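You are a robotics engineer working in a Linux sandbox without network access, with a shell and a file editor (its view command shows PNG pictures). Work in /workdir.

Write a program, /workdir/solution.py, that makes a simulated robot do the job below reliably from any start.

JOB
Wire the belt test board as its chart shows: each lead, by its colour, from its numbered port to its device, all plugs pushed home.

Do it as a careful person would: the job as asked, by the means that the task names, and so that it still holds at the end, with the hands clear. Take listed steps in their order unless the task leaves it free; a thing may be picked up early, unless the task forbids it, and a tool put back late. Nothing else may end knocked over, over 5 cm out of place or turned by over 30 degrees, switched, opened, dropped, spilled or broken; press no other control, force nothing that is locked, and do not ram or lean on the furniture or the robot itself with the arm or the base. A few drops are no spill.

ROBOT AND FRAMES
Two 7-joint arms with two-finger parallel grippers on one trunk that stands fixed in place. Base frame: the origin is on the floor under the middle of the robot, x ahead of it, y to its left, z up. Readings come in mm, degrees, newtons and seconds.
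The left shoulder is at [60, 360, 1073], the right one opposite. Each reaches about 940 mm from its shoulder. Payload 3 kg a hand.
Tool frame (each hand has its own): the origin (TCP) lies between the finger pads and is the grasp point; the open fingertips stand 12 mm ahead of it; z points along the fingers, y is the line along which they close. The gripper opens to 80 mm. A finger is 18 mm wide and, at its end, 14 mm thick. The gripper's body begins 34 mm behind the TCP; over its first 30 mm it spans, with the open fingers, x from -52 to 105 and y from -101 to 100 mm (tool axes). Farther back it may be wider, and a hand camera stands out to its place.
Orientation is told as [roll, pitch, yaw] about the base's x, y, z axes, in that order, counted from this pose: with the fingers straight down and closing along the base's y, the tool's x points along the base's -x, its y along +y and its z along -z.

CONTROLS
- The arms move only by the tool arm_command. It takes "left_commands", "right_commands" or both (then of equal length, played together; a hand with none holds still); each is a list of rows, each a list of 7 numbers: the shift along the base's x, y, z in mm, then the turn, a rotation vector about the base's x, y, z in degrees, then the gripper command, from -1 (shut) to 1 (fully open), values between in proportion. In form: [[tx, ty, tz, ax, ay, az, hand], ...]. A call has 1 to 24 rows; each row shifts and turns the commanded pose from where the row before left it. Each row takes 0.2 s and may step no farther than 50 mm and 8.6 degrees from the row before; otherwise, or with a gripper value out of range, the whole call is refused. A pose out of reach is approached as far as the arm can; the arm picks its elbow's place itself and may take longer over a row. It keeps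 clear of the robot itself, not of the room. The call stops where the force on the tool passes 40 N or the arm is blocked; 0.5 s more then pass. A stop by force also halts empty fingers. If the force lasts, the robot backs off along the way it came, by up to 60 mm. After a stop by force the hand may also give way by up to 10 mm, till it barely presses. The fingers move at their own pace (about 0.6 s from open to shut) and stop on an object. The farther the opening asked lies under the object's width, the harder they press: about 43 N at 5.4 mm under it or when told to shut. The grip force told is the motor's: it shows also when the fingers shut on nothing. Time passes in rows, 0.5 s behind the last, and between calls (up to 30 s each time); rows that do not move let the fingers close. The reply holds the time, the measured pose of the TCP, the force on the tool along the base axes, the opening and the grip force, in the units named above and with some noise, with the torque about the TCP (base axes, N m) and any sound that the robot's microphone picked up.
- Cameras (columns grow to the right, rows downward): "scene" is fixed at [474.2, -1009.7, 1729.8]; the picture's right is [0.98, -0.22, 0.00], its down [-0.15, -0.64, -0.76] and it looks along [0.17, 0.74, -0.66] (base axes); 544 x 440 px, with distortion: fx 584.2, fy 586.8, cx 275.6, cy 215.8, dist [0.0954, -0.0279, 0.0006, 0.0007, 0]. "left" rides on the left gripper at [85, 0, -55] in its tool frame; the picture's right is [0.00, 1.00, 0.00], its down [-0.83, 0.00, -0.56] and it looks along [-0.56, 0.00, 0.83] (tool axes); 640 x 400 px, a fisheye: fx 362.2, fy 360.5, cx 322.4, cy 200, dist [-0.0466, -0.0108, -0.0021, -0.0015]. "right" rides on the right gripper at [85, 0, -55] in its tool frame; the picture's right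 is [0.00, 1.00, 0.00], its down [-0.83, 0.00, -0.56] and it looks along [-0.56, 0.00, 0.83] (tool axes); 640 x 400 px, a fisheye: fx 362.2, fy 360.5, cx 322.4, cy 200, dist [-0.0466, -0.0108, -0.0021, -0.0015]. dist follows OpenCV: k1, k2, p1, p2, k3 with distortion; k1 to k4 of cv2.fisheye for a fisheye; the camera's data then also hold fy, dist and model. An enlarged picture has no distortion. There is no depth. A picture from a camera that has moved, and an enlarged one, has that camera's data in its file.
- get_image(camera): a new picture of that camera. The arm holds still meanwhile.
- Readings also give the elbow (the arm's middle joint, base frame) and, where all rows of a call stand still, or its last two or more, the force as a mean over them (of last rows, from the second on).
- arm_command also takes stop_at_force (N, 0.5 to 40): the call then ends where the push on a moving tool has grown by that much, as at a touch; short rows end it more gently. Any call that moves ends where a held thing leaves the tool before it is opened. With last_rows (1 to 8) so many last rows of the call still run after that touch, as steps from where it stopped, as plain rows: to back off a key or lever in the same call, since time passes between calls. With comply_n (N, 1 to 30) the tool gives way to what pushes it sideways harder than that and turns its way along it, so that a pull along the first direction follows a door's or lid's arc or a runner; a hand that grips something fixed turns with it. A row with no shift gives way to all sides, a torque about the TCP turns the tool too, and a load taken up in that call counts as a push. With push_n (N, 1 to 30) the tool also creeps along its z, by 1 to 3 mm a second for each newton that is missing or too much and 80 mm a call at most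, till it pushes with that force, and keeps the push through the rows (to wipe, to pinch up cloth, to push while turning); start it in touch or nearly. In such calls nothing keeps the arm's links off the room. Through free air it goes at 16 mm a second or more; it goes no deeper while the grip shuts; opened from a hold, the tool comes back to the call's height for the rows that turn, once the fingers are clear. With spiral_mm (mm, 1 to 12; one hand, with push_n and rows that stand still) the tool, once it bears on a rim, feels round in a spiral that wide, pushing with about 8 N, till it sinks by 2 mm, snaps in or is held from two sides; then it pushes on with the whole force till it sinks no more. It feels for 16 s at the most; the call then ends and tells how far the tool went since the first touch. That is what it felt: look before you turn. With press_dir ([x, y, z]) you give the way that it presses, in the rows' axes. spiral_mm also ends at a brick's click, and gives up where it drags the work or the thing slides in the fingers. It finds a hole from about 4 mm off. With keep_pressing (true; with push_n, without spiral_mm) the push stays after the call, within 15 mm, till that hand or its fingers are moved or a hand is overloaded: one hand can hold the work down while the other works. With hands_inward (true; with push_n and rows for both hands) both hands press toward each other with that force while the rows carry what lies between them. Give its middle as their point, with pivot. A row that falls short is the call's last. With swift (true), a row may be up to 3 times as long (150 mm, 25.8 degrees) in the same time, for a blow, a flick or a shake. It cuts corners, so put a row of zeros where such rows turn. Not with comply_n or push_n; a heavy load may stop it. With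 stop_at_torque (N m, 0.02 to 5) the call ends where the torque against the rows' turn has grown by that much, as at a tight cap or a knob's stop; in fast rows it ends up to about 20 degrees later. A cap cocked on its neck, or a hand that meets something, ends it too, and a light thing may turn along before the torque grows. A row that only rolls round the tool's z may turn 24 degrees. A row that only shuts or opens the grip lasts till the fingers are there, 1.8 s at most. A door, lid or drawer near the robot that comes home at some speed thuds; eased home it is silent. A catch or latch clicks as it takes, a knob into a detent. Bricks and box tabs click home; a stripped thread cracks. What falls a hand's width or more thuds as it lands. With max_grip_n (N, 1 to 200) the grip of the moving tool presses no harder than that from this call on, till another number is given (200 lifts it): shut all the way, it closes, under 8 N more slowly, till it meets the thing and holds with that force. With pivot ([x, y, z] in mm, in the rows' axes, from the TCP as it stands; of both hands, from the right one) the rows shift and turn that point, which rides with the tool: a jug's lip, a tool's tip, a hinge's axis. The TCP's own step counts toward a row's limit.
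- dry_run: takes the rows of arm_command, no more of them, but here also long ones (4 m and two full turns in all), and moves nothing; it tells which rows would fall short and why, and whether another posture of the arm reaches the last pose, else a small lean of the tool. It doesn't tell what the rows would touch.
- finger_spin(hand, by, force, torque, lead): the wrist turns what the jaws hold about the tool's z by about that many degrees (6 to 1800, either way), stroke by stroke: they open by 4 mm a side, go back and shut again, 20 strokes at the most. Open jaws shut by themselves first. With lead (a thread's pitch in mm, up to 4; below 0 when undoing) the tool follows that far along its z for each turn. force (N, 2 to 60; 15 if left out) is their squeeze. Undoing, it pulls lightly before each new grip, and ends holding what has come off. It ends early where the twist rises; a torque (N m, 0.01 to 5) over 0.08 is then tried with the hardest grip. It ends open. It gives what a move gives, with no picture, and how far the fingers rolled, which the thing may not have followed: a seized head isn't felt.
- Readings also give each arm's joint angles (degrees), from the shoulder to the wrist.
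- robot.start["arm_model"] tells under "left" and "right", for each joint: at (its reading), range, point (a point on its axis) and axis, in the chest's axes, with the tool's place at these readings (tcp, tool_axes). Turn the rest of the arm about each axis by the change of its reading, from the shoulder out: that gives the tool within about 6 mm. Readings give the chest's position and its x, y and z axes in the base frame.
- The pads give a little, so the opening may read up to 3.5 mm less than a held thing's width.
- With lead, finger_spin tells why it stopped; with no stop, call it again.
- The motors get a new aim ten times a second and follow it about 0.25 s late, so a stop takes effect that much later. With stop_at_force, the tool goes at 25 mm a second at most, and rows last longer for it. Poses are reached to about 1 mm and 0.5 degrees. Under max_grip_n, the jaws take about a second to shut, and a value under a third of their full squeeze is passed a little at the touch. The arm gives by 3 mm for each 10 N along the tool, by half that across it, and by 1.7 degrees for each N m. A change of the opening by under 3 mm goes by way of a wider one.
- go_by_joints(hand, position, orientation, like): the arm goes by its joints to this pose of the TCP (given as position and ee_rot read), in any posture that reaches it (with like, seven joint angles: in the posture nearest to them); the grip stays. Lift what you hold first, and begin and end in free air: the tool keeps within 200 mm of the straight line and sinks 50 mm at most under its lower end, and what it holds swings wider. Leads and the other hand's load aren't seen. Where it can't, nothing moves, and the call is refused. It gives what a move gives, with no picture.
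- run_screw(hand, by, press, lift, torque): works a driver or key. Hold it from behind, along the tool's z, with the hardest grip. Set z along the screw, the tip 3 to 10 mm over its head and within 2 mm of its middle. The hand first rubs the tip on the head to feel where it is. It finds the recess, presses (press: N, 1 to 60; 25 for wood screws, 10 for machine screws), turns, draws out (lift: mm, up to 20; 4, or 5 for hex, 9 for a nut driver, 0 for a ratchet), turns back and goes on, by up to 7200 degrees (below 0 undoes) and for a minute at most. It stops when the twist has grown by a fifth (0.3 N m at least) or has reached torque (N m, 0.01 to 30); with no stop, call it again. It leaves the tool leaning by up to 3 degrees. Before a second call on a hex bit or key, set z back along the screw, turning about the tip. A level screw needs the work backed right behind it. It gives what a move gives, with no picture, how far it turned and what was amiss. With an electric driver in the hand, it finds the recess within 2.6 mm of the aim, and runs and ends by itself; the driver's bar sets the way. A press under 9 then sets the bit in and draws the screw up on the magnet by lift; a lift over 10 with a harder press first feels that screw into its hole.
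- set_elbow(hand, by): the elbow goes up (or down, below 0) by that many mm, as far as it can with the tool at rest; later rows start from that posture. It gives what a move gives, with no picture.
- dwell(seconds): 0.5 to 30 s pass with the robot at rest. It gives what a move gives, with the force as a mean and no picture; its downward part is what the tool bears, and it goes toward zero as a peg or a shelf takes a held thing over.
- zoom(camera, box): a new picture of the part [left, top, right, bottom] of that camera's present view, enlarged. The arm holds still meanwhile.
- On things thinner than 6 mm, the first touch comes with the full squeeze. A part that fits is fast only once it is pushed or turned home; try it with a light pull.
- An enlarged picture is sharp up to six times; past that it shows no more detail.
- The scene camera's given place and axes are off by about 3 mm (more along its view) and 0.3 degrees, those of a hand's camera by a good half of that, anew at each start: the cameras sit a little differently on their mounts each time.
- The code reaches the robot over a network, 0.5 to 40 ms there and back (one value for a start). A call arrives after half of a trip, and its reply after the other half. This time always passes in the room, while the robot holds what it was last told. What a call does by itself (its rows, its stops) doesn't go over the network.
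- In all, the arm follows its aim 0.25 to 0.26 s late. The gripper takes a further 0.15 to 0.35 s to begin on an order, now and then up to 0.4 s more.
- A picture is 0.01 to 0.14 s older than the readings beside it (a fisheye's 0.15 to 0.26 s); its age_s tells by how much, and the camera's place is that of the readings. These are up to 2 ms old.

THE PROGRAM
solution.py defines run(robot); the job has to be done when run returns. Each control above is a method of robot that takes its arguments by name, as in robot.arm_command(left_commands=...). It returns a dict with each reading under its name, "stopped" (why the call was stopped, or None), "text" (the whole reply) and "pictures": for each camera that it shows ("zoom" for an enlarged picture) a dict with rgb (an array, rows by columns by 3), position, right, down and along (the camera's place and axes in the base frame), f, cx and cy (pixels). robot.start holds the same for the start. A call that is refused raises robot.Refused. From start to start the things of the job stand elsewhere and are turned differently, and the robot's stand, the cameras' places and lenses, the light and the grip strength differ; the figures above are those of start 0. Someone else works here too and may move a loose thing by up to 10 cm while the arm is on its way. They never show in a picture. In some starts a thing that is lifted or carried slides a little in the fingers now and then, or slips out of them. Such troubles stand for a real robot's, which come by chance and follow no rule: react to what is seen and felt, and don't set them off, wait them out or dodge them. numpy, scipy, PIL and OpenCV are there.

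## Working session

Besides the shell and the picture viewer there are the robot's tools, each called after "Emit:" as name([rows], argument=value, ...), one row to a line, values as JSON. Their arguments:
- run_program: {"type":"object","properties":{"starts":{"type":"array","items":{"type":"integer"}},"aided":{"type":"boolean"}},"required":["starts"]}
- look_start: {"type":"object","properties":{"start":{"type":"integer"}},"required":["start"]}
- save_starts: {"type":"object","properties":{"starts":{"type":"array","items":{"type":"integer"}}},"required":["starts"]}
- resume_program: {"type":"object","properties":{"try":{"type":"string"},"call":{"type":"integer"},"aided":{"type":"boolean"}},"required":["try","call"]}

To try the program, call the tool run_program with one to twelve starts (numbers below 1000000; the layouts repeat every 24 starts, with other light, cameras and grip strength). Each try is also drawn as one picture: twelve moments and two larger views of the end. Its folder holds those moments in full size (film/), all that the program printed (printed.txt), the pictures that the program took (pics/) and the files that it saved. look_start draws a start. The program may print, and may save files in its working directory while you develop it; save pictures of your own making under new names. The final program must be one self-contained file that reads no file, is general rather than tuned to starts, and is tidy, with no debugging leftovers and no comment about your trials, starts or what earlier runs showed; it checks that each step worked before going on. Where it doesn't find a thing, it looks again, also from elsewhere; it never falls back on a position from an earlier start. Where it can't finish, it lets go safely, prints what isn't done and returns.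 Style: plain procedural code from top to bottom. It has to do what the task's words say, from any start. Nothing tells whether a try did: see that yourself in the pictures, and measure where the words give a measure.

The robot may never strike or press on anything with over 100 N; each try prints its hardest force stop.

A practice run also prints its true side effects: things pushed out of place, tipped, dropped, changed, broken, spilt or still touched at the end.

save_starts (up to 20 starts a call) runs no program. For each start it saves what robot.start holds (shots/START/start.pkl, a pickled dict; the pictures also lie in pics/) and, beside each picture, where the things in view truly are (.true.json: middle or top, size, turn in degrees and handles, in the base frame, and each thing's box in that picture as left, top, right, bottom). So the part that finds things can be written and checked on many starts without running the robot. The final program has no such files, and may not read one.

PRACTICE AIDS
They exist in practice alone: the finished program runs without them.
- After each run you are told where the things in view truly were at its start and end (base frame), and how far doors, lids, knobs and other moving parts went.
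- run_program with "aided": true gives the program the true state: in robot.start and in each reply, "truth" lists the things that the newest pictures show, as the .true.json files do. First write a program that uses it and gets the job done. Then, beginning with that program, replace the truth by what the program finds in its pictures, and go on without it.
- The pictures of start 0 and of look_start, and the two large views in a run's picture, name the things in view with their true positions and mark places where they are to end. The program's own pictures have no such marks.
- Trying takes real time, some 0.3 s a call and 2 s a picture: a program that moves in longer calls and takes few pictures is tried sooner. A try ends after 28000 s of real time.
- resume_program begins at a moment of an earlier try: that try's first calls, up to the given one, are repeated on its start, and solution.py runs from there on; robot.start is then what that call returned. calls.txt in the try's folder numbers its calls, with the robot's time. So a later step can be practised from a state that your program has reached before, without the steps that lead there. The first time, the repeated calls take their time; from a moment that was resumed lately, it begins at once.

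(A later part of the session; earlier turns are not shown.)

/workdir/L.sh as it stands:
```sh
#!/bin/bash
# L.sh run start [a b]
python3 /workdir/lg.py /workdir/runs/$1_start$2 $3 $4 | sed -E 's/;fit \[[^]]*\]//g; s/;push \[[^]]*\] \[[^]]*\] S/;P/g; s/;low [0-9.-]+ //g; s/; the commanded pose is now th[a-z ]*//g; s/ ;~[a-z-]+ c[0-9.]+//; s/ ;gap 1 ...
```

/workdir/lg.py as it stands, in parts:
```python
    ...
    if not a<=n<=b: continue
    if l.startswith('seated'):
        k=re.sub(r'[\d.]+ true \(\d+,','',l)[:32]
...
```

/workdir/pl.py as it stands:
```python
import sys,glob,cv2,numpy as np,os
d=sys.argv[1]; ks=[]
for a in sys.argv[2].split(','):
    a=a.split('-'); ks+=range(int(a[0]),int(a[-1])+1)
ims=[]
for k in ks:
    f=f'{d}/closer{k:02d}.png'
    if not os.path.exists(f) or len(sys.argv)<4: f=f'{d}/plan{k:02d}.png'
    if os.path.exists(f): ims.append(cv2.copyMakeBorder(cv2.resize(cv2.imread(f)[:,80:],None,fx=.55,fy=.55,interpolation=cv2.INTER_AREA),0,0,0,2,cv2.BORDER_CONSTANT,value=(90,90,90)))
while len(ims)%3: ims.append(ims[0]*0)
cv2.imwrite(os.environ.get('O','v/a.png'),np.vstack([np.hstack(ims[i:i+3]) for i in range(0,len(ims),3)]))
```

Emit:
run_program(starts=[24,29,42,26,25,30,33,35,36,38,39,40])

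```text
start 24: the program ran to its end; ended at 967 s after 547 calls; force stops 1, the hardest at 40 N; side effects: none; picture: runs/025_start24/film.png
truly, at the start (base frame, mm): yellow lead middle [710.0, 349.0, 743.0]; yellow plug middle [683.0, 208.0, 747.0], turned -1.0 degrees; yellow plug middle [731.0, 207.0, 747.0], turned 178.0 degrees; green lead middle [543.0, -318.0, 741.0]; green plug middle [573.0, -178.0, 747.0], turned -23.0 degrees; green plug middle [617.0, -196.0, 747.0], turned -23.0 degrees; orange lead middle [641.0, 374.0, 743.0]; orange plug middle [586.0, 242.0, 747.0], turned -12.0 degrees; orange plug middle [632.0, 231.0, 747.0], turned 167.0 degrees; blue lead middle [641.0, -333.0, 743.0]; blue plug middle [683.0, -196.0, 747.0], turned 153.0 degrees; blue plug middle [725.0, -217.0, 747.0], turned 152.0 degrees; purple lead middle [561.0, 84.0, 743.0]; purple plug middle [605.0, -53.0, 747.0], turned -152.0 degrees; purple plug middle [647.0, -30.0, 747.0], turned -152.0 degrees
truly, at the end (base frame, mm): yellow lead middle [668.0, -45.0, 776.0]; yellow plug middle [770.0, 84.0, 792.0], turned -92.0 degrees; yellow plug middle [770.0, -175.0, 792.0], turned 91.0 degrees; green lead middle [681.0, 187.0, 778.0]; green plug middle [770.0, 335.0, 792.0], turned 90.0 degrees; green plug middle [770.0, 42.0, 792.0], turned -91.0 degrees; orange lead middle [677.0, -172.0, 776.0]; orange plug middle [770.0, 0.0, 792.0], turned -104.0 degrees; orange plug middle [770.0, -345.0, 792.0], turned -93.0 degrees; blue lead middle [656.0, 83.0, 778.0]; blue plug middle [770.0, -42.0, 792.0], turned -90.0 degrees; blue plug middle [771.0, 210.0, 792.0], turned -90.0 degrees; purple lead middle [638.0, -166.0, 764.0]; purple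 plug middle [770.0, -255.0, 792.0], turned -91.0 degrees; purple plug middle [770.0, -84.0, 792.0], turned 89.0 degrees
All leads are wired as the chart shows, and all plugs were seen to be home.
end 967.1 turns 19

start 29: the program ran to its end; ended at 1056 s after 555 calls; force stops 0; side effects: none; picture: runs/025_start29/film.png
truly, at the start (base frame, mm): yellow lead middle [660.0, 402.0, 744.0]; yellow plug middle [674.0, 259.0, 747.0], turned 19.0 degrees; yellow plug middle [723.0, 273.0, 748.0], turned -96.0 degrees; green lead middle [559.0, -317.0, 743.0]; green plug middle [579.0, -175.0, 747.0], turned -18.0 degrees; green plug middle [625.0, -190.0, 747.0], turned -18.0 degrees; orange lead middle [721.0, 319.0, 743.0]; orange plug middle [684.0, 181.0, 747.0], turned 174.0 degrees; orange plug middle [731.0, 176.0, 747.0], turned 174.0 degrees; blue lead middle [700.0, -278.0, 743.0]; blue plug middle [696.0, -135.0, 747.0], turned 172.0 degrees; blue plug middle [743.0, -142.0, 747.0], turned 171.0 degrees; purple lead middle [617.0, 120.0, 743.0]; purple plug middle [635.0, -22.0, 747.0], turned 17.0 degrees; purple plug middle [681.0, -9.0, 747.0], turned -164.0 degrees
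truly, at the end (base frame, mm): yellow lead middle [680.0, 1.0, 776.0]; yellow plug middle [770.0, 134.0, 792.0], turned -95.0 degrees; yellow plug middle [770.0, -125.0, 792.0], turned -98.0 degrees; green lead middle [670.0, 239.0, 775.0]; green plug middle [770.0, 92.0, 792.0], turned 90.0 degrees; green plug middle [770.0, 385.0, 792.0], turned -90.0 degrees; orange lead middle [674.0, -116.0, 774.0]; orange plug middle [770.0, 50.0, 792.0], turned -91.0 degrees; orange plug middle [770.0, -295.0, 792.0], turned -91.0 degrees; blue lead middle [660.0, 134.0, 777.0]; blue plug middle [770.0, 8.0, 792.0], turned 95.0 degrees; blue plug middle [770.0, 260.0, 792.0], turned -89.0 degrees; purple lead middle [639.0, -120.0, 763.0]; purple plug middle [770.0, -34.0, 792.0], turned 90.0 degrees
All leads are wired as the chart shows, and all plugs were seen to be home.
end 1056.0 turns 20

start 42: the program ran to its end; ended at 1067 s after 551 calls; force stops 0; side effects: none; picture: runs/025_start42/film.png
truly, at the start (base frame, mm): yellow lead middle [692.0, 475.0, 743.0]; yellow plug middle [674.0, 333.0, 747.0], turned 3.0 degrees; yellow plug middle [721.0, 335.0, 747.0], turned -178.0 degrees; green lead middle [692.0, -325.0, 744.0]; green plug middle [696.0, -182.0, 747.0], turned 169.0 degrees; green plug middle [743.0, -191.0, 747.0], turned 169.0 degrees; orange lead middle [620.0, 504.0, 743.0]; orange plug middle [582.0, 366.0, 747.0], turned -5.0 degrees; orange plug middle [629.0, 361.0, 747.0], turned 174.0 degrees; blue lead middle [684.0, -221.0, 743.0]; blue plug middle [679.0, -78.0, 747.0], turned 172.0 degrees; blue plug middle [727.0, -84.0, 747.0], turned 171.0 degrees; purple lead middle [676.0, 155.0, 743.0]; purple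 plug middle [575.0, 53.0, 747.0], turned -35.0 degrees; purple plug middle [614.0, 25.0, 747.0], turned 144.0 degrees
truly, at the end (base frame, mm): yellow lead middle [670.0, 54.0, 774.0]; yellow plug middle [770.0, 184.0, 792.0], turned -93.0 degrees; yellow plug middle [770.0, -75.0, 792.0], turned 91.0 degrees; green lead middle [661.0, 281.0, 772.0]; green plug middle [770.0, 142.0, 791.0], turned -84.0 degrees; green plug middle [770.0, 435.0, 792.0], turned 90.0 degrees; orange lead middle [680.0, -71.0, 776.0]; orange plug middle [770.0, 100.0, 792.0], turned -95.0 degrees; orange plug middle [770.0, -245.0, 792.0], turned -91.0 degrees; blue lead middle [674.0, 185.0, 777.0]; blue plug middle [770.0, 58.0, 792.0], turned 86.0 degrees; blue plug middle [770.0, 310.0, 792.0], turned -80.0 degrees; purple lead middle [654.0, -72.0, 767.0]; purple plug middle [770.0, 16.0, 792.0], turned 95.0 degrees; purple plug middle [770.0, -155.0, 792.0], turned -93.0 degrees
All leads are wired as the chart shows, and all plugs were seen to be home.
end 1066.5 turns 20

start 26: the program ran to its end; ended at 1144 s after 632 calls; force stops 3, the hardest at 40 N; side effects: none; picture: runs/025_start26/film.png
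truly, at the start (base frame, mm): yellow lead middle [749.0, 258.0, 743.0]; yellow plug middle [698.0, 130.0, 747.0], turned -22.0 degrees; yellow plug middle [742.0, 112.0, 747.0], turned 157.0 degrees; green lead middle [585.0, -398.0, 743.0]; green plug middle [583.0, -254.0, 747.0], turned 0.0 degrees; green plug middle [630.0, -261.0, 747.0], turned -8.0 degrees; orange lead middle [634.0, 294.0, 743.0]; orange plug middle [609.0, 153.0, 747.0], turned 1.0 degrees; orange plug middle [657.0, 153.0, 747.0], turned 0.0 degrees; blue lead middle [663.0, -391.0, 743.0]; blue plug middle [676.0, -249.0, 747.0], turned 165.0 degrees; blue plug middle [722.0, -261.0, 747.0], turned 164.0 degrees; purple lead middle [629.0, 48.0, 743.0]; purple plug middle [585.0, -83.0, 747.0], turned 0.0 degrees; purple plug middle [632.0, -83.0, 747.0], turned 179.0 degrees
truly, at the end (base frame, mm): yellow lead middle [666.0, -94.0, 777.0]; yellow plug middle [770.0, 34.0, 792.0], turned -97.0 degrees; yellow plug middle [770.0, -225.0, 792.0], turned 89.0 degrees; green lead middle [667.0, 138.0, 776.0]; green plug middle [770.0, -8.0, 792.0], turned 88.0 degrees; green plug middle [770.0, 285.0, 792.0], turned -89.0 degrees; orange lead middle [670.0, -221.0, 780.0]; orange plug middle [770.0, -50.0, 792.0], turned 92.0 degrees; orange plug middle [770.0, -395.0, 791.0], turned -89.0 degrees; blue lead middle [663.0, 31.0, 779.0]; blue plug middle [770.0, 160.0, 792.0], turned -89.0 degrees; blue plug middle [770.0, -92.0, 792.0], turned -89.0 degrees; purple lead middle [643.0, -206.0, 763.0]; purple plug middle [770.0, -305.0, 792.0], turned 94.0 degrees; purple plug middle [770.0, -134.0, 791.0], turned -126.0 degrees
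All leads are wired as the chart shows, and all plugs were seen to be home.
end 1144.5 turns 25

start 25: the program ran to its end; ended at 864 s after 490 calls; force stops 0; side effects: none; picture: runs/025_start25/film.png
truly, at the start (base frame, mm): yellow lead middle [626.0, 355.0, 743.0]; yellow plug middle [687.0, 225.0, 747.0], turned 35.0 degrees; yellow plug middle [726.0, 252.0, 747.0], turned -146.0 degrees; green lead middle [571.0, -326.0, 743.0]; green plug middle [559.0, -183.0, 747.0], turned 19.0 degrees; green plug middle [607.0, -187.0, 747.0], turned -4.0 degrees; orange lead middle [704.0, 236.0, 745.0]; orange plug middle [678.0, 97.0, 747.0], turned 0.0 degrees; orange plug middle [726.0, 96.0, 747.0], turned 180.0 degrees; blue lead middle [746.0, -360.0, 743.0]; blue plug middle [679.0, -243.0, 747.0], turned -146.0 degrees; blue plug middle [719.0, -217.0, 747.0], turned -149.0 degrees; purple lead middle [656.0, 87.0, 743.0]; purple plug middle [641.0, -44.0, 747.0], turned -14.0 degrees; purple plug middle [687.0, -56.0, 747.0], turned 165.0 degrees
truly, at the end (base frame, mm): yellow lead middle [674.0, -48.0, 777.0]; yellow plug middle [770.0, 84.0, 792.0], turned -144.0 degrees; yellow plug middle [770.0, -175.0, 792.0], turned 94.0 degrees; green lead middle [666.0, 188.0, 775.0]; green plug middle [770.0, 42.0, 792.0], turned -88.0 degrees; green plug middle [770.0, 335.0, 792.0], turned -89.0 degrees; orange lead middle [668.0, -172.0, 773.0]; orange plug middle [770.0, -345.0, 792.0], turned -94.0 degrees; orange plug middle [770.0, 0.0, 792.0], turned -92.0 degrees; blue lead middle [658.0, 79.0, 775.0]; blue plug middle [770.0, -42.0, 792.0], turned -90.0 degrees; blue plug middle [770.0, 210.0, 792.0], turned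 86.0 degrees; purple lead middle [642.0, -187.0, 765.0]; purple plug middle [770.0, -255.0, 792.0], turned 92.0 degrees; purple plug middle [770.0, -84.0, 792.0], turned 91.0 degrees
All leads are wired as the chart shows, and all plugs were seen to be home.
end 864.3 turns 17

start 30: the program ran to its end; ended at 990 s after 543 calls; force stops 0; side effects: none; picture: runs/025_start30/film.png
truly, at the start (base frame, mm): yellow lead middle [727.0, 328.0, 743.0]; yellow plug middle [688.0, 190.0, 747.0], turned -6.0 degrees; yellow plug middle [735.0, 184.0, 747.0], turned 173.0 degrees; green lead middle [621.0, -427.0, 743.0]; green plug middle [592.0, -287.0, 747.0], turned 26.0 degrees; green plug middle [640.0, -285.0, 747.0], turned 3.0 degrees; orange lead middle [596.0, 301.0, 743.0]; orange plug middle [577.0, 159.0, 747.0], turned 3.0 degrees; orange plug middle [625.0, 161.0, 747.0], turned -178.0 degrees; blue lead middle [742.0, -420.0, 743.0]; blue plug middle [684.0, -291.0, 747.0], turned -163.0 degrees; blue plug middle [729.0, -276.0, 747.0], turned -163.0 degrees; purple lead middle [672.0, 35.0, 743.0]; purple plug middle [678.0, -108.0, 747.0], turned 12.0 degrees; purple plug middle [724.0, -98.0, 747.0], turned -169.0 degrees
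truly, at the end (base frame, mm): yellow lead middle [649.0, -96.0, 769.0]; yellow plug middle [770.0, -225.0, 792.0], turned 74.0 degrees; yellow plug middle [770.0, 34.0, 792.0], turned 90.0 degrees; green lead middle [658.0, 130.0, 771.0]; green plug middle [770.0, -8.0, 792.0], turned -79.0 degrees; green plug middle [770.0, 285.0, 792.0], turned -91.0 degrees; orange lead middle [672.0, -223.0, 779.0]; orange plug middle [770.0, -50.0, 792.0], turned 91.0 degrees; orange plug middle [770.0, -395.0, 792.0], turned -89.0 degrees; blue lead middle [671.0, 36.0, 777.0]; blue plug middle [770.0, -92.0, 792.0], turned 70.0 degrees; blue plug middle [770.0, 160.0, 792.0], turned -87.0 degrees; purple lead middle [638.0, -218.0, 763.0]; purple plug middle [770.0, -305.0, 792.0], turned -92.0 degrees; purple plug middle [770.0, -134.0, 792.0], turned 94.0 degrees
All leads are wired as the chart shows, and all plugs were seen to be home.
end 989.8 turns 19

start 33: the program ran to its end; ended at 1238 s after 683 calls; force stops 0; side effects: none; picture: runs/025_start33/film.png
truly, at the start (base frame, mm): yellow lead middle [685.0, 317.0, 748.0]; yellow plug middle [674.0, 174.0, 747.0], turned 7.0 degrees; yellow plug middle [721.0, 180.0, 747.0], turned -173.0 degrees; green lead middle [559.0, -353.0, 743.0]; green plug middle [576.0, -211.0, 747.0], turned -16.0 degrees; green plug middle [622.0, -225.0, 747.0], turned -16.0 degrees; orange lead middle [692.0, 426.0, 743.0]; orange plug middle [650.0, 289.0, 747.0], turned -7.0 degrees; orange plug middle [698.0, 283.0, 747.0], turned 172.0 degrees; blue lead middle [691.0, -360.0, 743.0]; blue plug middle [690.0, -217.0, 747.0], turned 171.0 degrees; blue plug middle [737.0, -225.0, 747.0],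 turned 170.0 degrees; purple lead middle [658.0, 112.0, 743.0]; purple plug middle [625.0, -4.0, 747.0], turned -33.0 degrees; purple plug middle [665.0, -30.0, 747.0], turned 146.0 degrees
truly, at the end (base frame, mm): yellow lead middle [692.0, -52.0, 784.0]; yellow plug middle [770.0, 84.0, 792.0], turned -91.0 degrees; yellow plug middle [770.0, -175.0, 791.0], turned -95.0 degrees; green lead middle [660.0, 188.0, 763.0]; green plug middle [770.0, 42.0, 792.0], turned -87.0 degrees; green plug middle [770.0, 335.0, 792.0], turned 89.0 degrees; orange lead middle [695.0, -172.0, 781.0]; orange plug middle [770.0, -345.0, 792.0], turned 84.0 degrees; orange plug middle [770.0, -1.0, 792.0], turned 92.0 degrees; blue lead middle [659.0, 84.0, 778.0]; blue plug middle [770.0, -42.0, 792.0], turned 92.0 degrees; blue plug middle [770.0, 210.0, 792.0], turned -91.0 degrees; purple lead middle [643.0, -192.0, 764.0]; purple plug middle [770.0, -255.0, 792.0], turned 91.0 degrees; purple plug middle [770.0, -84.0, 792.0], turned -171.0 degrees
All leads are wired as the chart shows, and all plugs were seen to be home.
end 1237.5 turns 27

start 35: the program ran to its end; ended at 1197 s after 631 calls; force stops 1, the hardest at 40 N; side effects: none; picture: runs/025_start35/film.png
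truly, at the start (base frame, mm): yellow lead middle [756.0, 345.0, 743.0]; yellow plug middle [696.0, 218.0, 747.0], turned -22.0 degrees; yellow plug middle [741.0, 200.0, 747.0], turned 158.0 degrees; green lead middle [628.0, -450.0, 743.0]; green plug middle [582.0, -314.0, 747.0], turned 32.0 degrees; green plug middle [629.0, -307.0, 747.0], turned 10.0 degrees; orange lead middle [627.0, 277.0, 743.0]; orange plug middle [575.0, 144.0, 747.0], turned -11.0 degrees; orange plug middle [621.0, 134.0, 747.0], turned 168.0 degrees; blue lead middle [744.0, -366.0, 743.0]; blue plug middle [701.0, -231.0, 747.0], turned -170.0 degrees; blue plug middle [748.0, -222.0, 747.0], turned -170.0 degrees; purple lead middle [705.0, 62.0, 743.0]; purple plug middle [639.0, -66.0, 747.0], turned -17.0 degrees; purple plug middle [685.0, -80.0, 747.0], turned 162.0 degrees
truly, at the end (base frame, mm): yellow lead middle [682.0, -115.0, 782.0]; yellow plug middle [770.0, 34.0, 792.0], turned 92.0 degrees; yellow plug middle [770.0, -225.0, 793.0], turned 75.0 degrees; green lead middle [663.0, 137.0, 775.0]; green plug middle [770.0, -8.0, 792.0], turned -90.0 degrees; green plug middle [770.0, 285.0, 792.0], turned -87.0 degrees; orange lead middle [680.0, -223.0, 774.0]; orange plug middle [770.0, -50.0, 792.0], turned 93.0 degrees; orange plug middle [770.0, -395.0, 792.0], turned -91.0 degrees; blue lead middle [635.0, -215.0, 761.0]; blue plug middle [770.0, -92.0, 792.0], turned -90.0 degrees; blue plug middle [705.0, -409.0, 748.0], turned 29.0 degrees; purple lead middle [639.0, -221.0, 760.0]; purple plug middle [770.0, -305.0, 792.0], turned -95.0 degrees; purple plug middle [770.0, -134.0, 792.0], turned 92.0 degrees
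Stopped: not all plugs could be brought home
Not done: 1 of the blue lead's plugs.
end 1197.0 turns 28

start 36: the program ran to its end; ended at 904 s after 502 calls; force stops 0; side effects: none; picture: runs/025_start36/film.png
truly, at the start (base frame, mm): yellow lead middle [759.0, 291.0, 774.0]; yellow plug middle [698.0, 176.0, 747.0], turned 164.0 degrees; yellow plug middle [736.0, 158.0, 747.0], turned 159.0 degrees; green lead middle [564.0, -344.0, 743.0]; green plug middle [577.0, -201.0, 747.0], turned 122.0 degrees; green plug middle [623.0, -214.0, 747.0], turned -14.0 degrees; orange lead middle [665.0, 402.0, 743.0]; orange plug middle [603.0, 273.0, 747.0], turned -15.0 degrees; orange plug middle [649.0, 260.0, 747.0], turned 163.0 degrees; blue lead middle [748.0, -394.0, 743.0]; blue plug middle [686.0, -267.0, 747.0], turned -160.0 degrees; blue plug middle [731.0, -250.0, 747.0], turned -161.0 degrees; purple lead middle [673.0, 90.0, 743.0]; purple plug middle [694.0, -51.0, 747.0], turned 17.0 degrees; purple plug middle [740.0, -37.0, 747.0], turned -164.0 degrees
truly, at the end (base frame, mm): yellow lead middle [634.0, 253.0, 757.0]; yellow plug middle [501.0, 244.0, 642.0], turned 112.0 degrees; yellow plug middle [739.0, 126.0, 748.0], turned -162.0 degrees; green lead middle [660.0, 195.0, 766.0]; green plug middle [770.0, 42.0, 792.0], turned -89.0 degrees; green plug middle [770.0, 334.0, 792.0], turned 93.0 degrees; orange lead middle [679.0, -173.0, 776.0]; orange plug middle [770.0, 0.0, 791.0], turned 121.0 degrees; orange plug middle [770.0, -345.0, 792.0], turned -94.0 degrees; blue lead middle [655.0, 89.0, 782.0]; blue plug middle [770.0, -41.0, 792.0], turned -99.0 degrees; blue plug middle [768.0, 210.0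, 792.0], turned -90.0 degrees; purple lead middle [638.0, -169.0, 763.0]; purple plug middle [770.0, -255.0, 792.0], turned 96.0 degrees; purple plug middle [770.0, -84.0, 792.0], turned 92.0 degrees
Stopped: no loose plug could be found and reached
Not done: 2 of the yellow lead's plugs.
end 904.2 turns 26

start 38: the program ran to its end; ended at 1187 s after 624 calls; force stops 0; side effects: none; picture: runs/025_start38/film.png
truly, at the start (base frame, mm): yellow lead middle [695.0, 239.0, 743.0]; yellow plug middle [680.0, 97.0, 747.0], turned 4.0 degrees; yellow plug middle [727.0, 99.0, 747.0], turned -177.0 degrees; green lead middle [656.0, -368.0, 743.0]; green plug middle [588.0, -242.0, 747.0], turned 27.0 degrees; green plug middle [633.0, -226.0, 747.0], turned 20.0 degrees; orange lead middle [612.0, 380.0, 743.0]; orange plug middle [585.0, 239.0, 747.0], turned 0.0 degrees; orange plug middle [633.0, 238.0, 747.0], turned 178.0 degrees; blue lead middle [757.0, -398.0, 744.0]; blue plug middle [697.0, -277.0, 747.0], turned -151.0 degrees; blue plug middle [739.0, -254.0, 747.0], turned -152.0 degrees; purple lead middle [594.0, 93.0, 743.0]; purple plug middle [606.0, -50.0, 747.0], turned 15.0 degrees; purple plug middle [652.0, -38.0, 747.0], turned -166.0 degrees
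truly, at the end (base frame, mm): yellow lead middle [669.0, -47.0, 777.0]; yellow plug middle [770.0, 84.0, 792.0], turned -91.0 degrees; green lead middle [665.0, 188.0, 775.0]; green plug middle [770.0, 42.0, 792.0], turned 85.0 degrees; green plug middle [770.0, 335.0, 792.0], turned -91.0 degrees; orange lead middle [680.0, -173.0, 773.0]; orange plug middle [770.0, 0.0, 792.0], turned 99.0 degrees; orange plug middle [770.0, -345.0, 792.0], turned -91.0 degrees; blue lead middle [655.0, 80.0, 777.0]; blue plug middle [770.0, -42.0, 792.0], turned 90.0 degrees; blue plug middle [770.0, 210.0, 792.0], turned -85.0 degrees; purple lead middle [639.0, -169.0, 761.0]; purple plug middle [770.0, -255.0, 792.0], turned -126.0 degrees; purple plug middle [770.0, -84.0, 792.0], turned 91.0 degrees
All leads are wired as the chart shows, and all plugs were seen to be home.
end 1187.1 turns 20

start 39: the program ran to its end; ended at 1104 s after 609 calls; force stops 1, the hardest at 40 N; side effects: none; picture: runs/025_start39/film.png
truly, at the start (base frame, mm): yellow lead middle [745.0, 247.0, 745.0]; yellow plug middle [700.0, 117.0, 747.0], turned -17.0 degrees; yellow plug middle [745.0, 103.0, 747.0], turned 162.0 degrees; green lead middle [567.0, -320.0, 743.0]; green plug middle [572.0, -177.0, 747.0], turned -8.0 degrees; green plug middle [619.0, -186.0, 747.0], turned -11.0 degrees; orange lead middle [690.0, 424.0, 743.0]; orange plug middle [651.0, 286.0, 747.0], turned -5.0 degrees; orange plug middle [698.0, 281.0, 747.0], turned 173.0 degrees; blue lead middle [716.0, -356.0, 743.0]; blue plug middle [676.0, -219.0, 747.0], turned -173.0 degrees; blue plug middle [723.0, -213.0, 747.0], turned -174.0 degrees; purple lead middle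 [557.0, 29.0, 742.0]; purple plug middle [605.0, -107.0, 747.0], turned -151.0 degrees; purple plug middle [647.0, -83.0, 747.0], turned -151.0 degrees
truly, at the end (base frame, mm): yellow lead middle [675.0, -46.0, 776.0]; yellow plug middle [770.0, 84.0, 792.0], turned -105.0 degrees; yellow plug middle [770.0, -175.0, 792.0], turned 95.0 degrees; green lead middle [656.0, 189.0, 775.0]; green plug middle [770.0, 42.0, 792.0], turned 90.0 degrees; green plug middle [770.0, 335.0, 792.0], turned 94.0 degrees; orange lead middle [681.0, -172.0, 775.0]; orange plug middle [770.0, 0.0, 792.0], turned 94.0 degrees; orange plug middle [770.0, -345.0, 791.0], turned -95.0 degrees; blue lead middle [658.0, 83.0, 779.0]; blue plug middle [770.0, -42.0, 792.0], turned 90.0 degrees; blue plug middle [770.0, 210.0, 792.0], turned -90.0 degrees; purple lead middle [639.0, -165.0, 763.0]; purple plug middle [770.0, -255.0, 792.0], turned -91.0 degrees; purple plug middle [770.0, -84.0, 792.0], turned 102.0 degrees
All leads are wired as the chart shows, and all plugs were seen to be home.
end 1104.0 turns 23

start 40: the program ran to its end; ended at 954 s after 526 calls; force stops 0; side effects: none; picture: runs/025_start40/film.png
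truly, at the start (base frame, mm): yellow lead middle [649.0, 294.0, 743.0]; yellow plug middle [677.0, 154.0, 747.0], turned -162.0 degrees; yellow plug middle [722.0, 171.0, 747.0], turned -160.0 degrees; green lead middle [551.0, -386.0, 742.0]; green plug middle [576.0, -245.0, 747.0], turned -20.0 degrees; green plug middle [621.0, -261.0, 747.0], turned -20.0 degrees; orange lead middle [542.0, 328.0, 741.0]; orange plug middle [597.0, 195.0, 748.0], turned -150.0 degrees; orange plug middle [635.0, 220.0, 747.0], turned -151.0 degrees; blue lead middle [740.0, -379.0, 743.0]; blue plug middle [685.0, -249.0, 747.0], turned -164.0 degrees; blue plug middle [731.0, -235.0, 747.0], turned -164.0 degrees; purple lead middle [656.0, 85.0, 743.0]; purple plug middle [693.0, -51.0, 747.0], turned 20.0 degrees; purple plug middle [738.0, -35.0, 747.0], turned -160.0 degrees
truly, at the end (base frame, mm): yellow lead middle [674.0, -99.0, 774.0]; yellow plug middle [770.0, 34.0, 792.0], turned 95.0 degrees; yellow plug middle [770.0, -225.0, 792.0], turned 91.0 degrees; green lead middle [662.0, 142.0, 769.0]; green plug middle [770.0, 285.0, 792.0], turned 90.0 degrees; green plug middle [770.0, -8.0, 792.0], turned 100.0 degrees; orange lead middle [670.0, -222.0, 775.0]; orange plug middle [770.0, -395.0, 792.0], turned -91.0 degrees; orange plug middle [770.0, -50.0, 792.0], turned 93.0 degrees; blue lead middle [658.0, 33.0, 777.0]; blue plug middle [770.0, -92.0, 792.0], turned 94.0 degrees; blue plug middle [770.0, 160.0, 792.0], turned -90.0 degrees; purple lead middle [638.0, -223.0, 764.0]; purple plug middle [770.0, -305.0, 792.0], turned -92.0 degrees; purple plug middle [770.0, -134.0, 792.0], turned 91.0 degrees
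All leads are wired as the chart shows, and all plugs were seen to be home.
end 953.6 turns 19
```

```bash
cd /workdir; for s in 35 36; do echo "== $s"; W=330 ./L.sh 025 $s; done
```

```text
== 35

1 t=61 R green>pull - c0.5 yaw 4 s1 w14 b245 at -143,-495 ;HARD n47 S  ;gap 3.4
2 t=97 R blue>pull - c0.3 yaw -4 s-1 w14 b235 at -42,-410 ;HARD n69 stopped in row 10 (right hand): the force on the tool passed its limit at 40 N (the readings are from after the stop); the commanded pose is  ;gap 3.4
3 t=138 R purple>-255 c1.4 yaw -77 s1 w36 at -142,-7 ;HARD n89 S  ;tow 85 0.0 False P N N ;anew purple ;tow 125 1.2 True ;outside [-314. -236. 130.] [ -56. -255. 60.]  0.99 ;P True
6 t=307 R purple>-84 c0.0 yaw 79 s-1 w23 at -159,103 ;HARD n159 S P
7 t=348 L orange>0 c0.0 yaw -103 s1 w23 at -208,200 ;HARD n184 S  ;tow 340 0.0 False P
8 t=408 L orange>-345 relay c0.0 yaw 80 s-1 w23 at -159,345 ;HARD n216 S  >-172,-176,-75
9 t=450 R orange>-345 c0.0 yaw -84 s1 w23 at -176,-169 ;HARD n241 S P
10 t=496 R blue>-42 c0.4 yaw 100 s-1 w28 at -20,-485 ;HARD n270 S  ;low 14.9
11 t=521 R blue>-42 c4.0 yaw 114 s-1 w36 at -21,-486 ;HARD n286 S  ;gap 21.7
12 t=554 L yellow>shift - c3.2 yaw -80 s1 w19 b128 at -55,397 ;STOP n298 in row 14 (left hand): the arm was blocked[727.0, 346.0, 857.1] [-0.5, -9.7, -79.8] ;~none
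13 t=570 R blue>shift - c0.9 yaw 95 s-1 w14 b38 at -19,-513 ;HARD n313 S  ;low 13.1
14 t=594 L yellow>shift - c5.0 yaw -54 s1 w34 b92 at -60,362 ;HARD n330 S  ;gap 3.1 ;shift [-146. 293. 14.] [-115. 339. 14.] 1.0
15 t=629 L yellow>84 c2.3 yaw -47 s1 w52 at -91,243 ;HARD n350 S  ;tow 414 0.1 False P
16 t=696 L yellow>-175 relay c0.0 yaw 73 s-1 w23 at -139,422 ;HARD n382 S  >-160,192,90
17 t=734 R yellow>-175 c0.0 yaw 69 s-1 w23 at -160,189 ;HARD n404 S P
18 t=784 R green>42 c0.0 yaw 93 s-1 w23 at -200,-444 ;HARD n431 S  ;tow -338 0.7 False P
19 t=845 R green>335 relay c0.0 yaw -80 s1 w23 at -162,-315 ;HARD n459 S  >-160,272,75
20 t=884 L green>335 c0.0 yaw 89 s-1 w23 at -158,255 ;HARD n484 S P
21 t=924 R blue>shift - c2.0 yaw 72 s-1 w19 b74 at -17,-549 ;HARD n508 S  ;gap 3.4 ;shift [ -90. -482. 14.] [ -78. -561. 14.] 1.0 ;HARD n513 S 
22 t=958 R blue>-42 c0.0 yaw 109 s-1 w23 at -96,-501 ;HARD n528 S  ;tow -382 0.0 True ;outside [-314. -585. 130.] [ -99. -492. 60.] P
23 t=1041 R blue>210 relay c0.0 yaw -82 s1 w23 at -152,-418 ;HARD n560 S  >-160,272,75
24 t=1083 R blue>210 relay c4.4 yaw 127 s-1 w52 b4 at -168,247 ;~none
25 t=1101 R blue>210 relay c8.4 yaw 128 s-1 w52 b4 at -169,246 ;~none N N ;anew blue ;tow -342 1.9 False P N ;end 1197.0
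== 36

1 t=65 R green>pull - c0.6 yaw -2 s1 w14 b235 at -241,-439 ;HARD n48 S  ;gap 3.9 ;HARD n53 S 
2 t=102 R blue>pull - c0.5 yaw 30 s-1 w14 b235 at -14,-482 ;HARD n67 S  ;gap 3.7
3 t=138 R purple>-255 c1.4 yaw -43 s1 w36 at -91,-42 ;HARD n87 S  ;tow 85 0.0 False P
4 t=200 R purple>-84 c0.0 yaw 82 s-1 w23 at -175,96 ;HARD n117 S P
5 t=241 L orange>0 c0.0 yaw -106 s1 w23 at -178,281 ;HARD n143 S  ;tow 340 0.0 False P
6 t=302 L orange>-345 relay c0.0 yaw 82 s-1 w23 at -173,351 ;HARD n174 S  >-160,-176,-75 ;HARD n181 S 
7 t=343 R orange>-345 c0.0 yaw -79 s1 w23 at -163,-169 ;HARD n196 S P
8 t=386 R green>42 c0.0 yaw 90 s-1 w23 at -204,-443 ;HARD n226 S  ;tow -328 0.7 False P N N ;anew green ;tow 382 2.0 False  0.98 ;P True
11 t=530 L green>335 c0.0 yaw 72 s-1 w23 at -167,349 ;HARD n295 S P
12 t=573 R blue>-42 c0.0 yaw 92 s-1 w23 at -86,-510 ;HARD n321 S  ;tow -382 0.0 False P ;unwind right [-102.0, -36.0, 124.9, 96.3, 32.8, 67.7, 13.5] [22.9, 23.8, 11.6, 97.9, -3.7, 61.2, 35.7] N N ;anew blue ;tow -342 1.8 False  0.98 ;P True
15 t=719 R blue>210 relay c0.4 yaw -49 s1 w28 at -130,-356 ;HARD n389 S  >-136,192,75
16 t=755 L blue>210 c0.0 yaw 83 s-1 w23 at -139,183 ;HARD n410 S P N N N N
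21 t=834 L yellow>84 c14.0 yaw 23 s1 w70 b12 at -87,213 ;HARD n462 S  ;tow 414 0.1 False ;STOP n465 in row 13 (left hand): the held thing left the tool[632.2, 146.7, 965.5] [-0.5, -19.9, 24.2] ;carry False stopped in row 13 (left hand): the held thing left the tool0.0 [ 0.3 -0.5 0.5] N N N N N ;end 904.2
```

```bash
cd /workdir; grep -h HARD runs/025_start*/log.txt | sed -E 's/HARD n[0-9]+ stopped in row [0-9]+ \([a-z]+ hand\)//; s/[0-9.]+/N/g' | cut -c1-90 | sort | uniq -c; sed -i -E "s/if l.startswith\('seated'\):/if l.startswith('HARD') and 'changed' in l: continue\n    if l.startswith('seated'):/" lg.py; for s in 24 26 39; do echo "== $s"; W=300 ./L.sh 025 $s | grep -E 'HARD|STOP|short|none|anew|again|low|gap 2[0-9]|shift|outside|False [^P]|unwind'; done; python3 pl.py runs/025_start36 1,3,8-11,13-17,21,22; O=v/b.png python3 pl.py runs/025_start35 2-4,10-15,21-26
```

```text
      1 : the arm was blocked; the commanded pose is now the measured one
    210 : the force on the tool changed by as much as was asked; the commanded pose now lies on th
      2 : the force on the tool passed its limit at N N (the readings are from after the stop); th
== 24
6 t=306 L orange>-345 relay c0.0 yaw 80 s-1 w23 at -158,363 >-160,-176,-75 ;STOP n188 in row 1 (left hand): the force on the tool passed its limit at 40 N (the readings are from after the [624.6, -176.2, 753.7] [0.1, -10.0, -7
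8 t=389 L yellow>84 c1.9 yaw -92 s1 w57 at -113,215 ;tow 414 0.1 False P ;unwind left [-101.9, -37.7, 124.0, 95.5, 35.0, 68.0, 12.2] [23.6, 24.6, 10.8, 97.4, -2.8, 60.3, 34.6]
9 t=457 L yellow>-175 relay c0.0 yaw 71 s-1 w23 at -153,407 >-160,176,90
10 t=494 R yellow>-175 c0.0 yaw 75 s-1 w23 at -162,174 P
11 t=535 R green>42 c0.0 yaw 109 s-1 w23 at -151,-447 ;tow -328 0.7 True ;outside [-314. -585. 130.] [-154. -442. 60.] P
15 t=736 R blue>shift - c1.3 yaw 105 s-1 w14 b56 at -64,-537 ;gap 3.4 ;shift [-131. -490. 14.] [ -82. -549. 14.] 0.8
16 t=766 R blue>shift - c1.6 yaw 116 s-1 w14 b65 at -92,-561 ;gap 3.6 ;shift [-174. -517. 14.] [-129. -595. 14.] 0.8
19 t=898 L blue>210 c0.3 yaw 84 s-1 w29 at -166,124 P  1.0 ;inspect green 335 -0.27 true  1.0 ;inspect blue 210 -0.28 true  1.0 ;inspect yellow 84 -0.34 true  1.0 ;inspect green 42 -0.45 true  1.0 ;inspect orange 0 0.47 true  1.0 ;inspect blue -42 0.02 true  1.0 ;inspect purple -84 -0.12 true  1.0 ;
== 26
2 t=97 R green>pull - c0.3 yaw -8 s1 w14 b245 at -213,-444 ;gap 3.3 ;STOP n69 in row 1 (right hand): the force on the tool passed its limit at 40 N (the readings are from after the [639.6, -714.0, 753.8] [0.0, -10.0, 5.
5 t=237 L orange>0 c0.0 yaw -90 s1 w23 at -175,209 ;tow 340 0.0 False P N N ;anew orange ;tow -340 2.0 True ;outside [-314. 3. 130.] [-57. -0. 60.]  0.99 ;P True ;unwind right [107.4, -71.0, -82.8, 116.6, -67.6, 89.6, 45.0] [-33.4, 8.3, 36.3, 122.1, -5.7, 54.2, 6.4]
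9 t=446 L yellow>shift - c8.1 yaw -29 s1 w49 b128 at -63,308 ;gap 3.0 ;shift [-129. 201. 14.] [-89. 277. 14.] 0.8
10 t=472 L yellow>shift - c2.6 yaw -34 s1 w19 b101 at -76,263 ;gap 3.2 ;shift [-114. 154. 14.] [-134. 216. 14.] 1.2 ;STOP n262 in row 1 (left hand): the force on the tool passed its limit at 40 N (the readings are from after the [650.8, 166.7, 753.6] [0.0, -10.1, -53
11 t=504 L yellow>84 c1.4 yaw -34 s1 w36 at -81,133 ;tow 414 0.1 False P
12 t=567 L yellow>-175 relay c0.0 yaw 64 s-1 w23 at -166,393 >-160,-144,-75 ;unwind left [-43.8, 15.7, 58.4, 119.6, -15.1, 56.0, 22.7] [-2.9, 8.8, 15.5, 120.0, -1.9, 54.7, 13.3]
13 t=604 L yellow>-175 relay c3.8 yaw -96 s1 w23 at -160,-132 ;~none ;unwind right [-52.6, 11.7, 56.3, 122.4, -11.6, 54.5, 10.6] [-8.4, 6.8, 10.8, 122.4, -1.6, 53.9, 3.5]
14 t=624 L yellow>-175 relay c8.1 yaw -94 s1 w23 at -160,-132 ;~none N N ;anew yellow ;tow 414 2.1 False P
17 t=718 L yellow>-175 relay c0.0 yaw 55 s-1 w23 at -154,392 >-172,192,90
18 t=752 R yellow>-175 c0.0 yaw 62 s-1 w23 at -176,186 P
22 t=934 R blue>-42 c0.0 yaw 106 s-1 w23 at -36,-521 ;tow -382 0.0 False P ;unwind right [-19.6, 31.7, 56.8, 103.2, -27.5, 63.6, 47.0] [13.6, 20.1, 17.5, 104.2, -5.2, 59.2, 32.9]
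23 t=995 R blue>210 relay c0.4 yaw -65 s1 w28 at -156,-378 >-160,272,75 ;STOP n552 in row 1 (right hand): the force on the tool passed its limit at 40 N (the readings are from after the [626.0, 223.9, 753.5] [0.0, -9.7, 75.
25 t=1077 L blue>210 c0.0 yaw 98 s1 w23 at -168,310 P  1.0 ;inspect green 335 -0.04 true  1.0 ;inspect blue 210 0.87 true  1.0 ;inspect yellow 84 0.22 true  1.0 ;inspect green 42 -0.34 true  1.0 ;inspect orange 0 -0.07 true  1.0 ;inspect blue -42 0.01 true  1.0 ;inspect purple -84 0.65 true  1.0 ;in
== 39
2 t=104 R green>pull - c0.3 yaw -11 s-1 w14 b245 at -236,-415 ;HARD n66 stopped in row 12 (right hand): the force on the tool passed its limit at 40 N (the readings are from after the stop); the commanded pose is  ;gap 3.8
3 t=141 R purple>-255 c0.0 yaw -60 s1 w23 at -182,-100 ;tow 85 0.1 False P N N ;anew purple ;tow 45 1.7 True ;outside [-314. -265. 130.] [ -54. -256. 60.]  0.99 ;P True
10 t=498 L yellow>shift - c7.1 yaw -36 s1 w68 b101 at -78,213 ;gap 3.6 ;shift [-126. 138. 14.] [-110. 195. 14.] 0.8
11 t=526 L yellow>shift - c1.8 yaw -38 s1 w19 b65 at -79,164 ;gap 3.6 ;shift [-124. 75. 14.] [-145. 117. 14.] 1.2
12 t=557 L yellow>84 c0.0 yaw -71 s1 w23 at -114,59 ;tow 414 0.1 False P
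13 t=624 L yellow>-175 relay c0.0 yaw 66 s-1 w23 at -166,388 >-160,176,90
14 t=661 R yellow>-175 c0.0 yaw 71 s-1 w23 at -161,170 P
15 t=702 R green>42 c0.0 yaw 93 s-1 w23 at -190,-440 ;tow -328 0.7 False P N N ;anew green ;tow 382 2.0 False  0.99 ;P True
19 t=887 R blue>-42 c1.1 yaw 78 s-1 w39 at -20,-495 ;~none
20 t=903 R blue>shift - c1.2 yaw 71 s-1 w14 b56 at -41,-542 ;gap 3.5 ;shift [ -75. -470. 14.] [ -88. -535. 14.] 0.8
23 t=1035 L blue>210 c0.0 yaw 79 s1 w23 at -137,184 P  1.0 ;inspect green 335 -0.44 true  1.0 ;inspect blue 210 -0.83 true  1.0 ;inspect yellow 84 -0.33 true  1.0 ;inspect green 42 -0.46 true  1.0 ;inspect orange 0 -0.42 true  1.0 ;inspect blue -42 -1.01 true  1.0 ;inspect purple -84 -0.51 true  1.0
```

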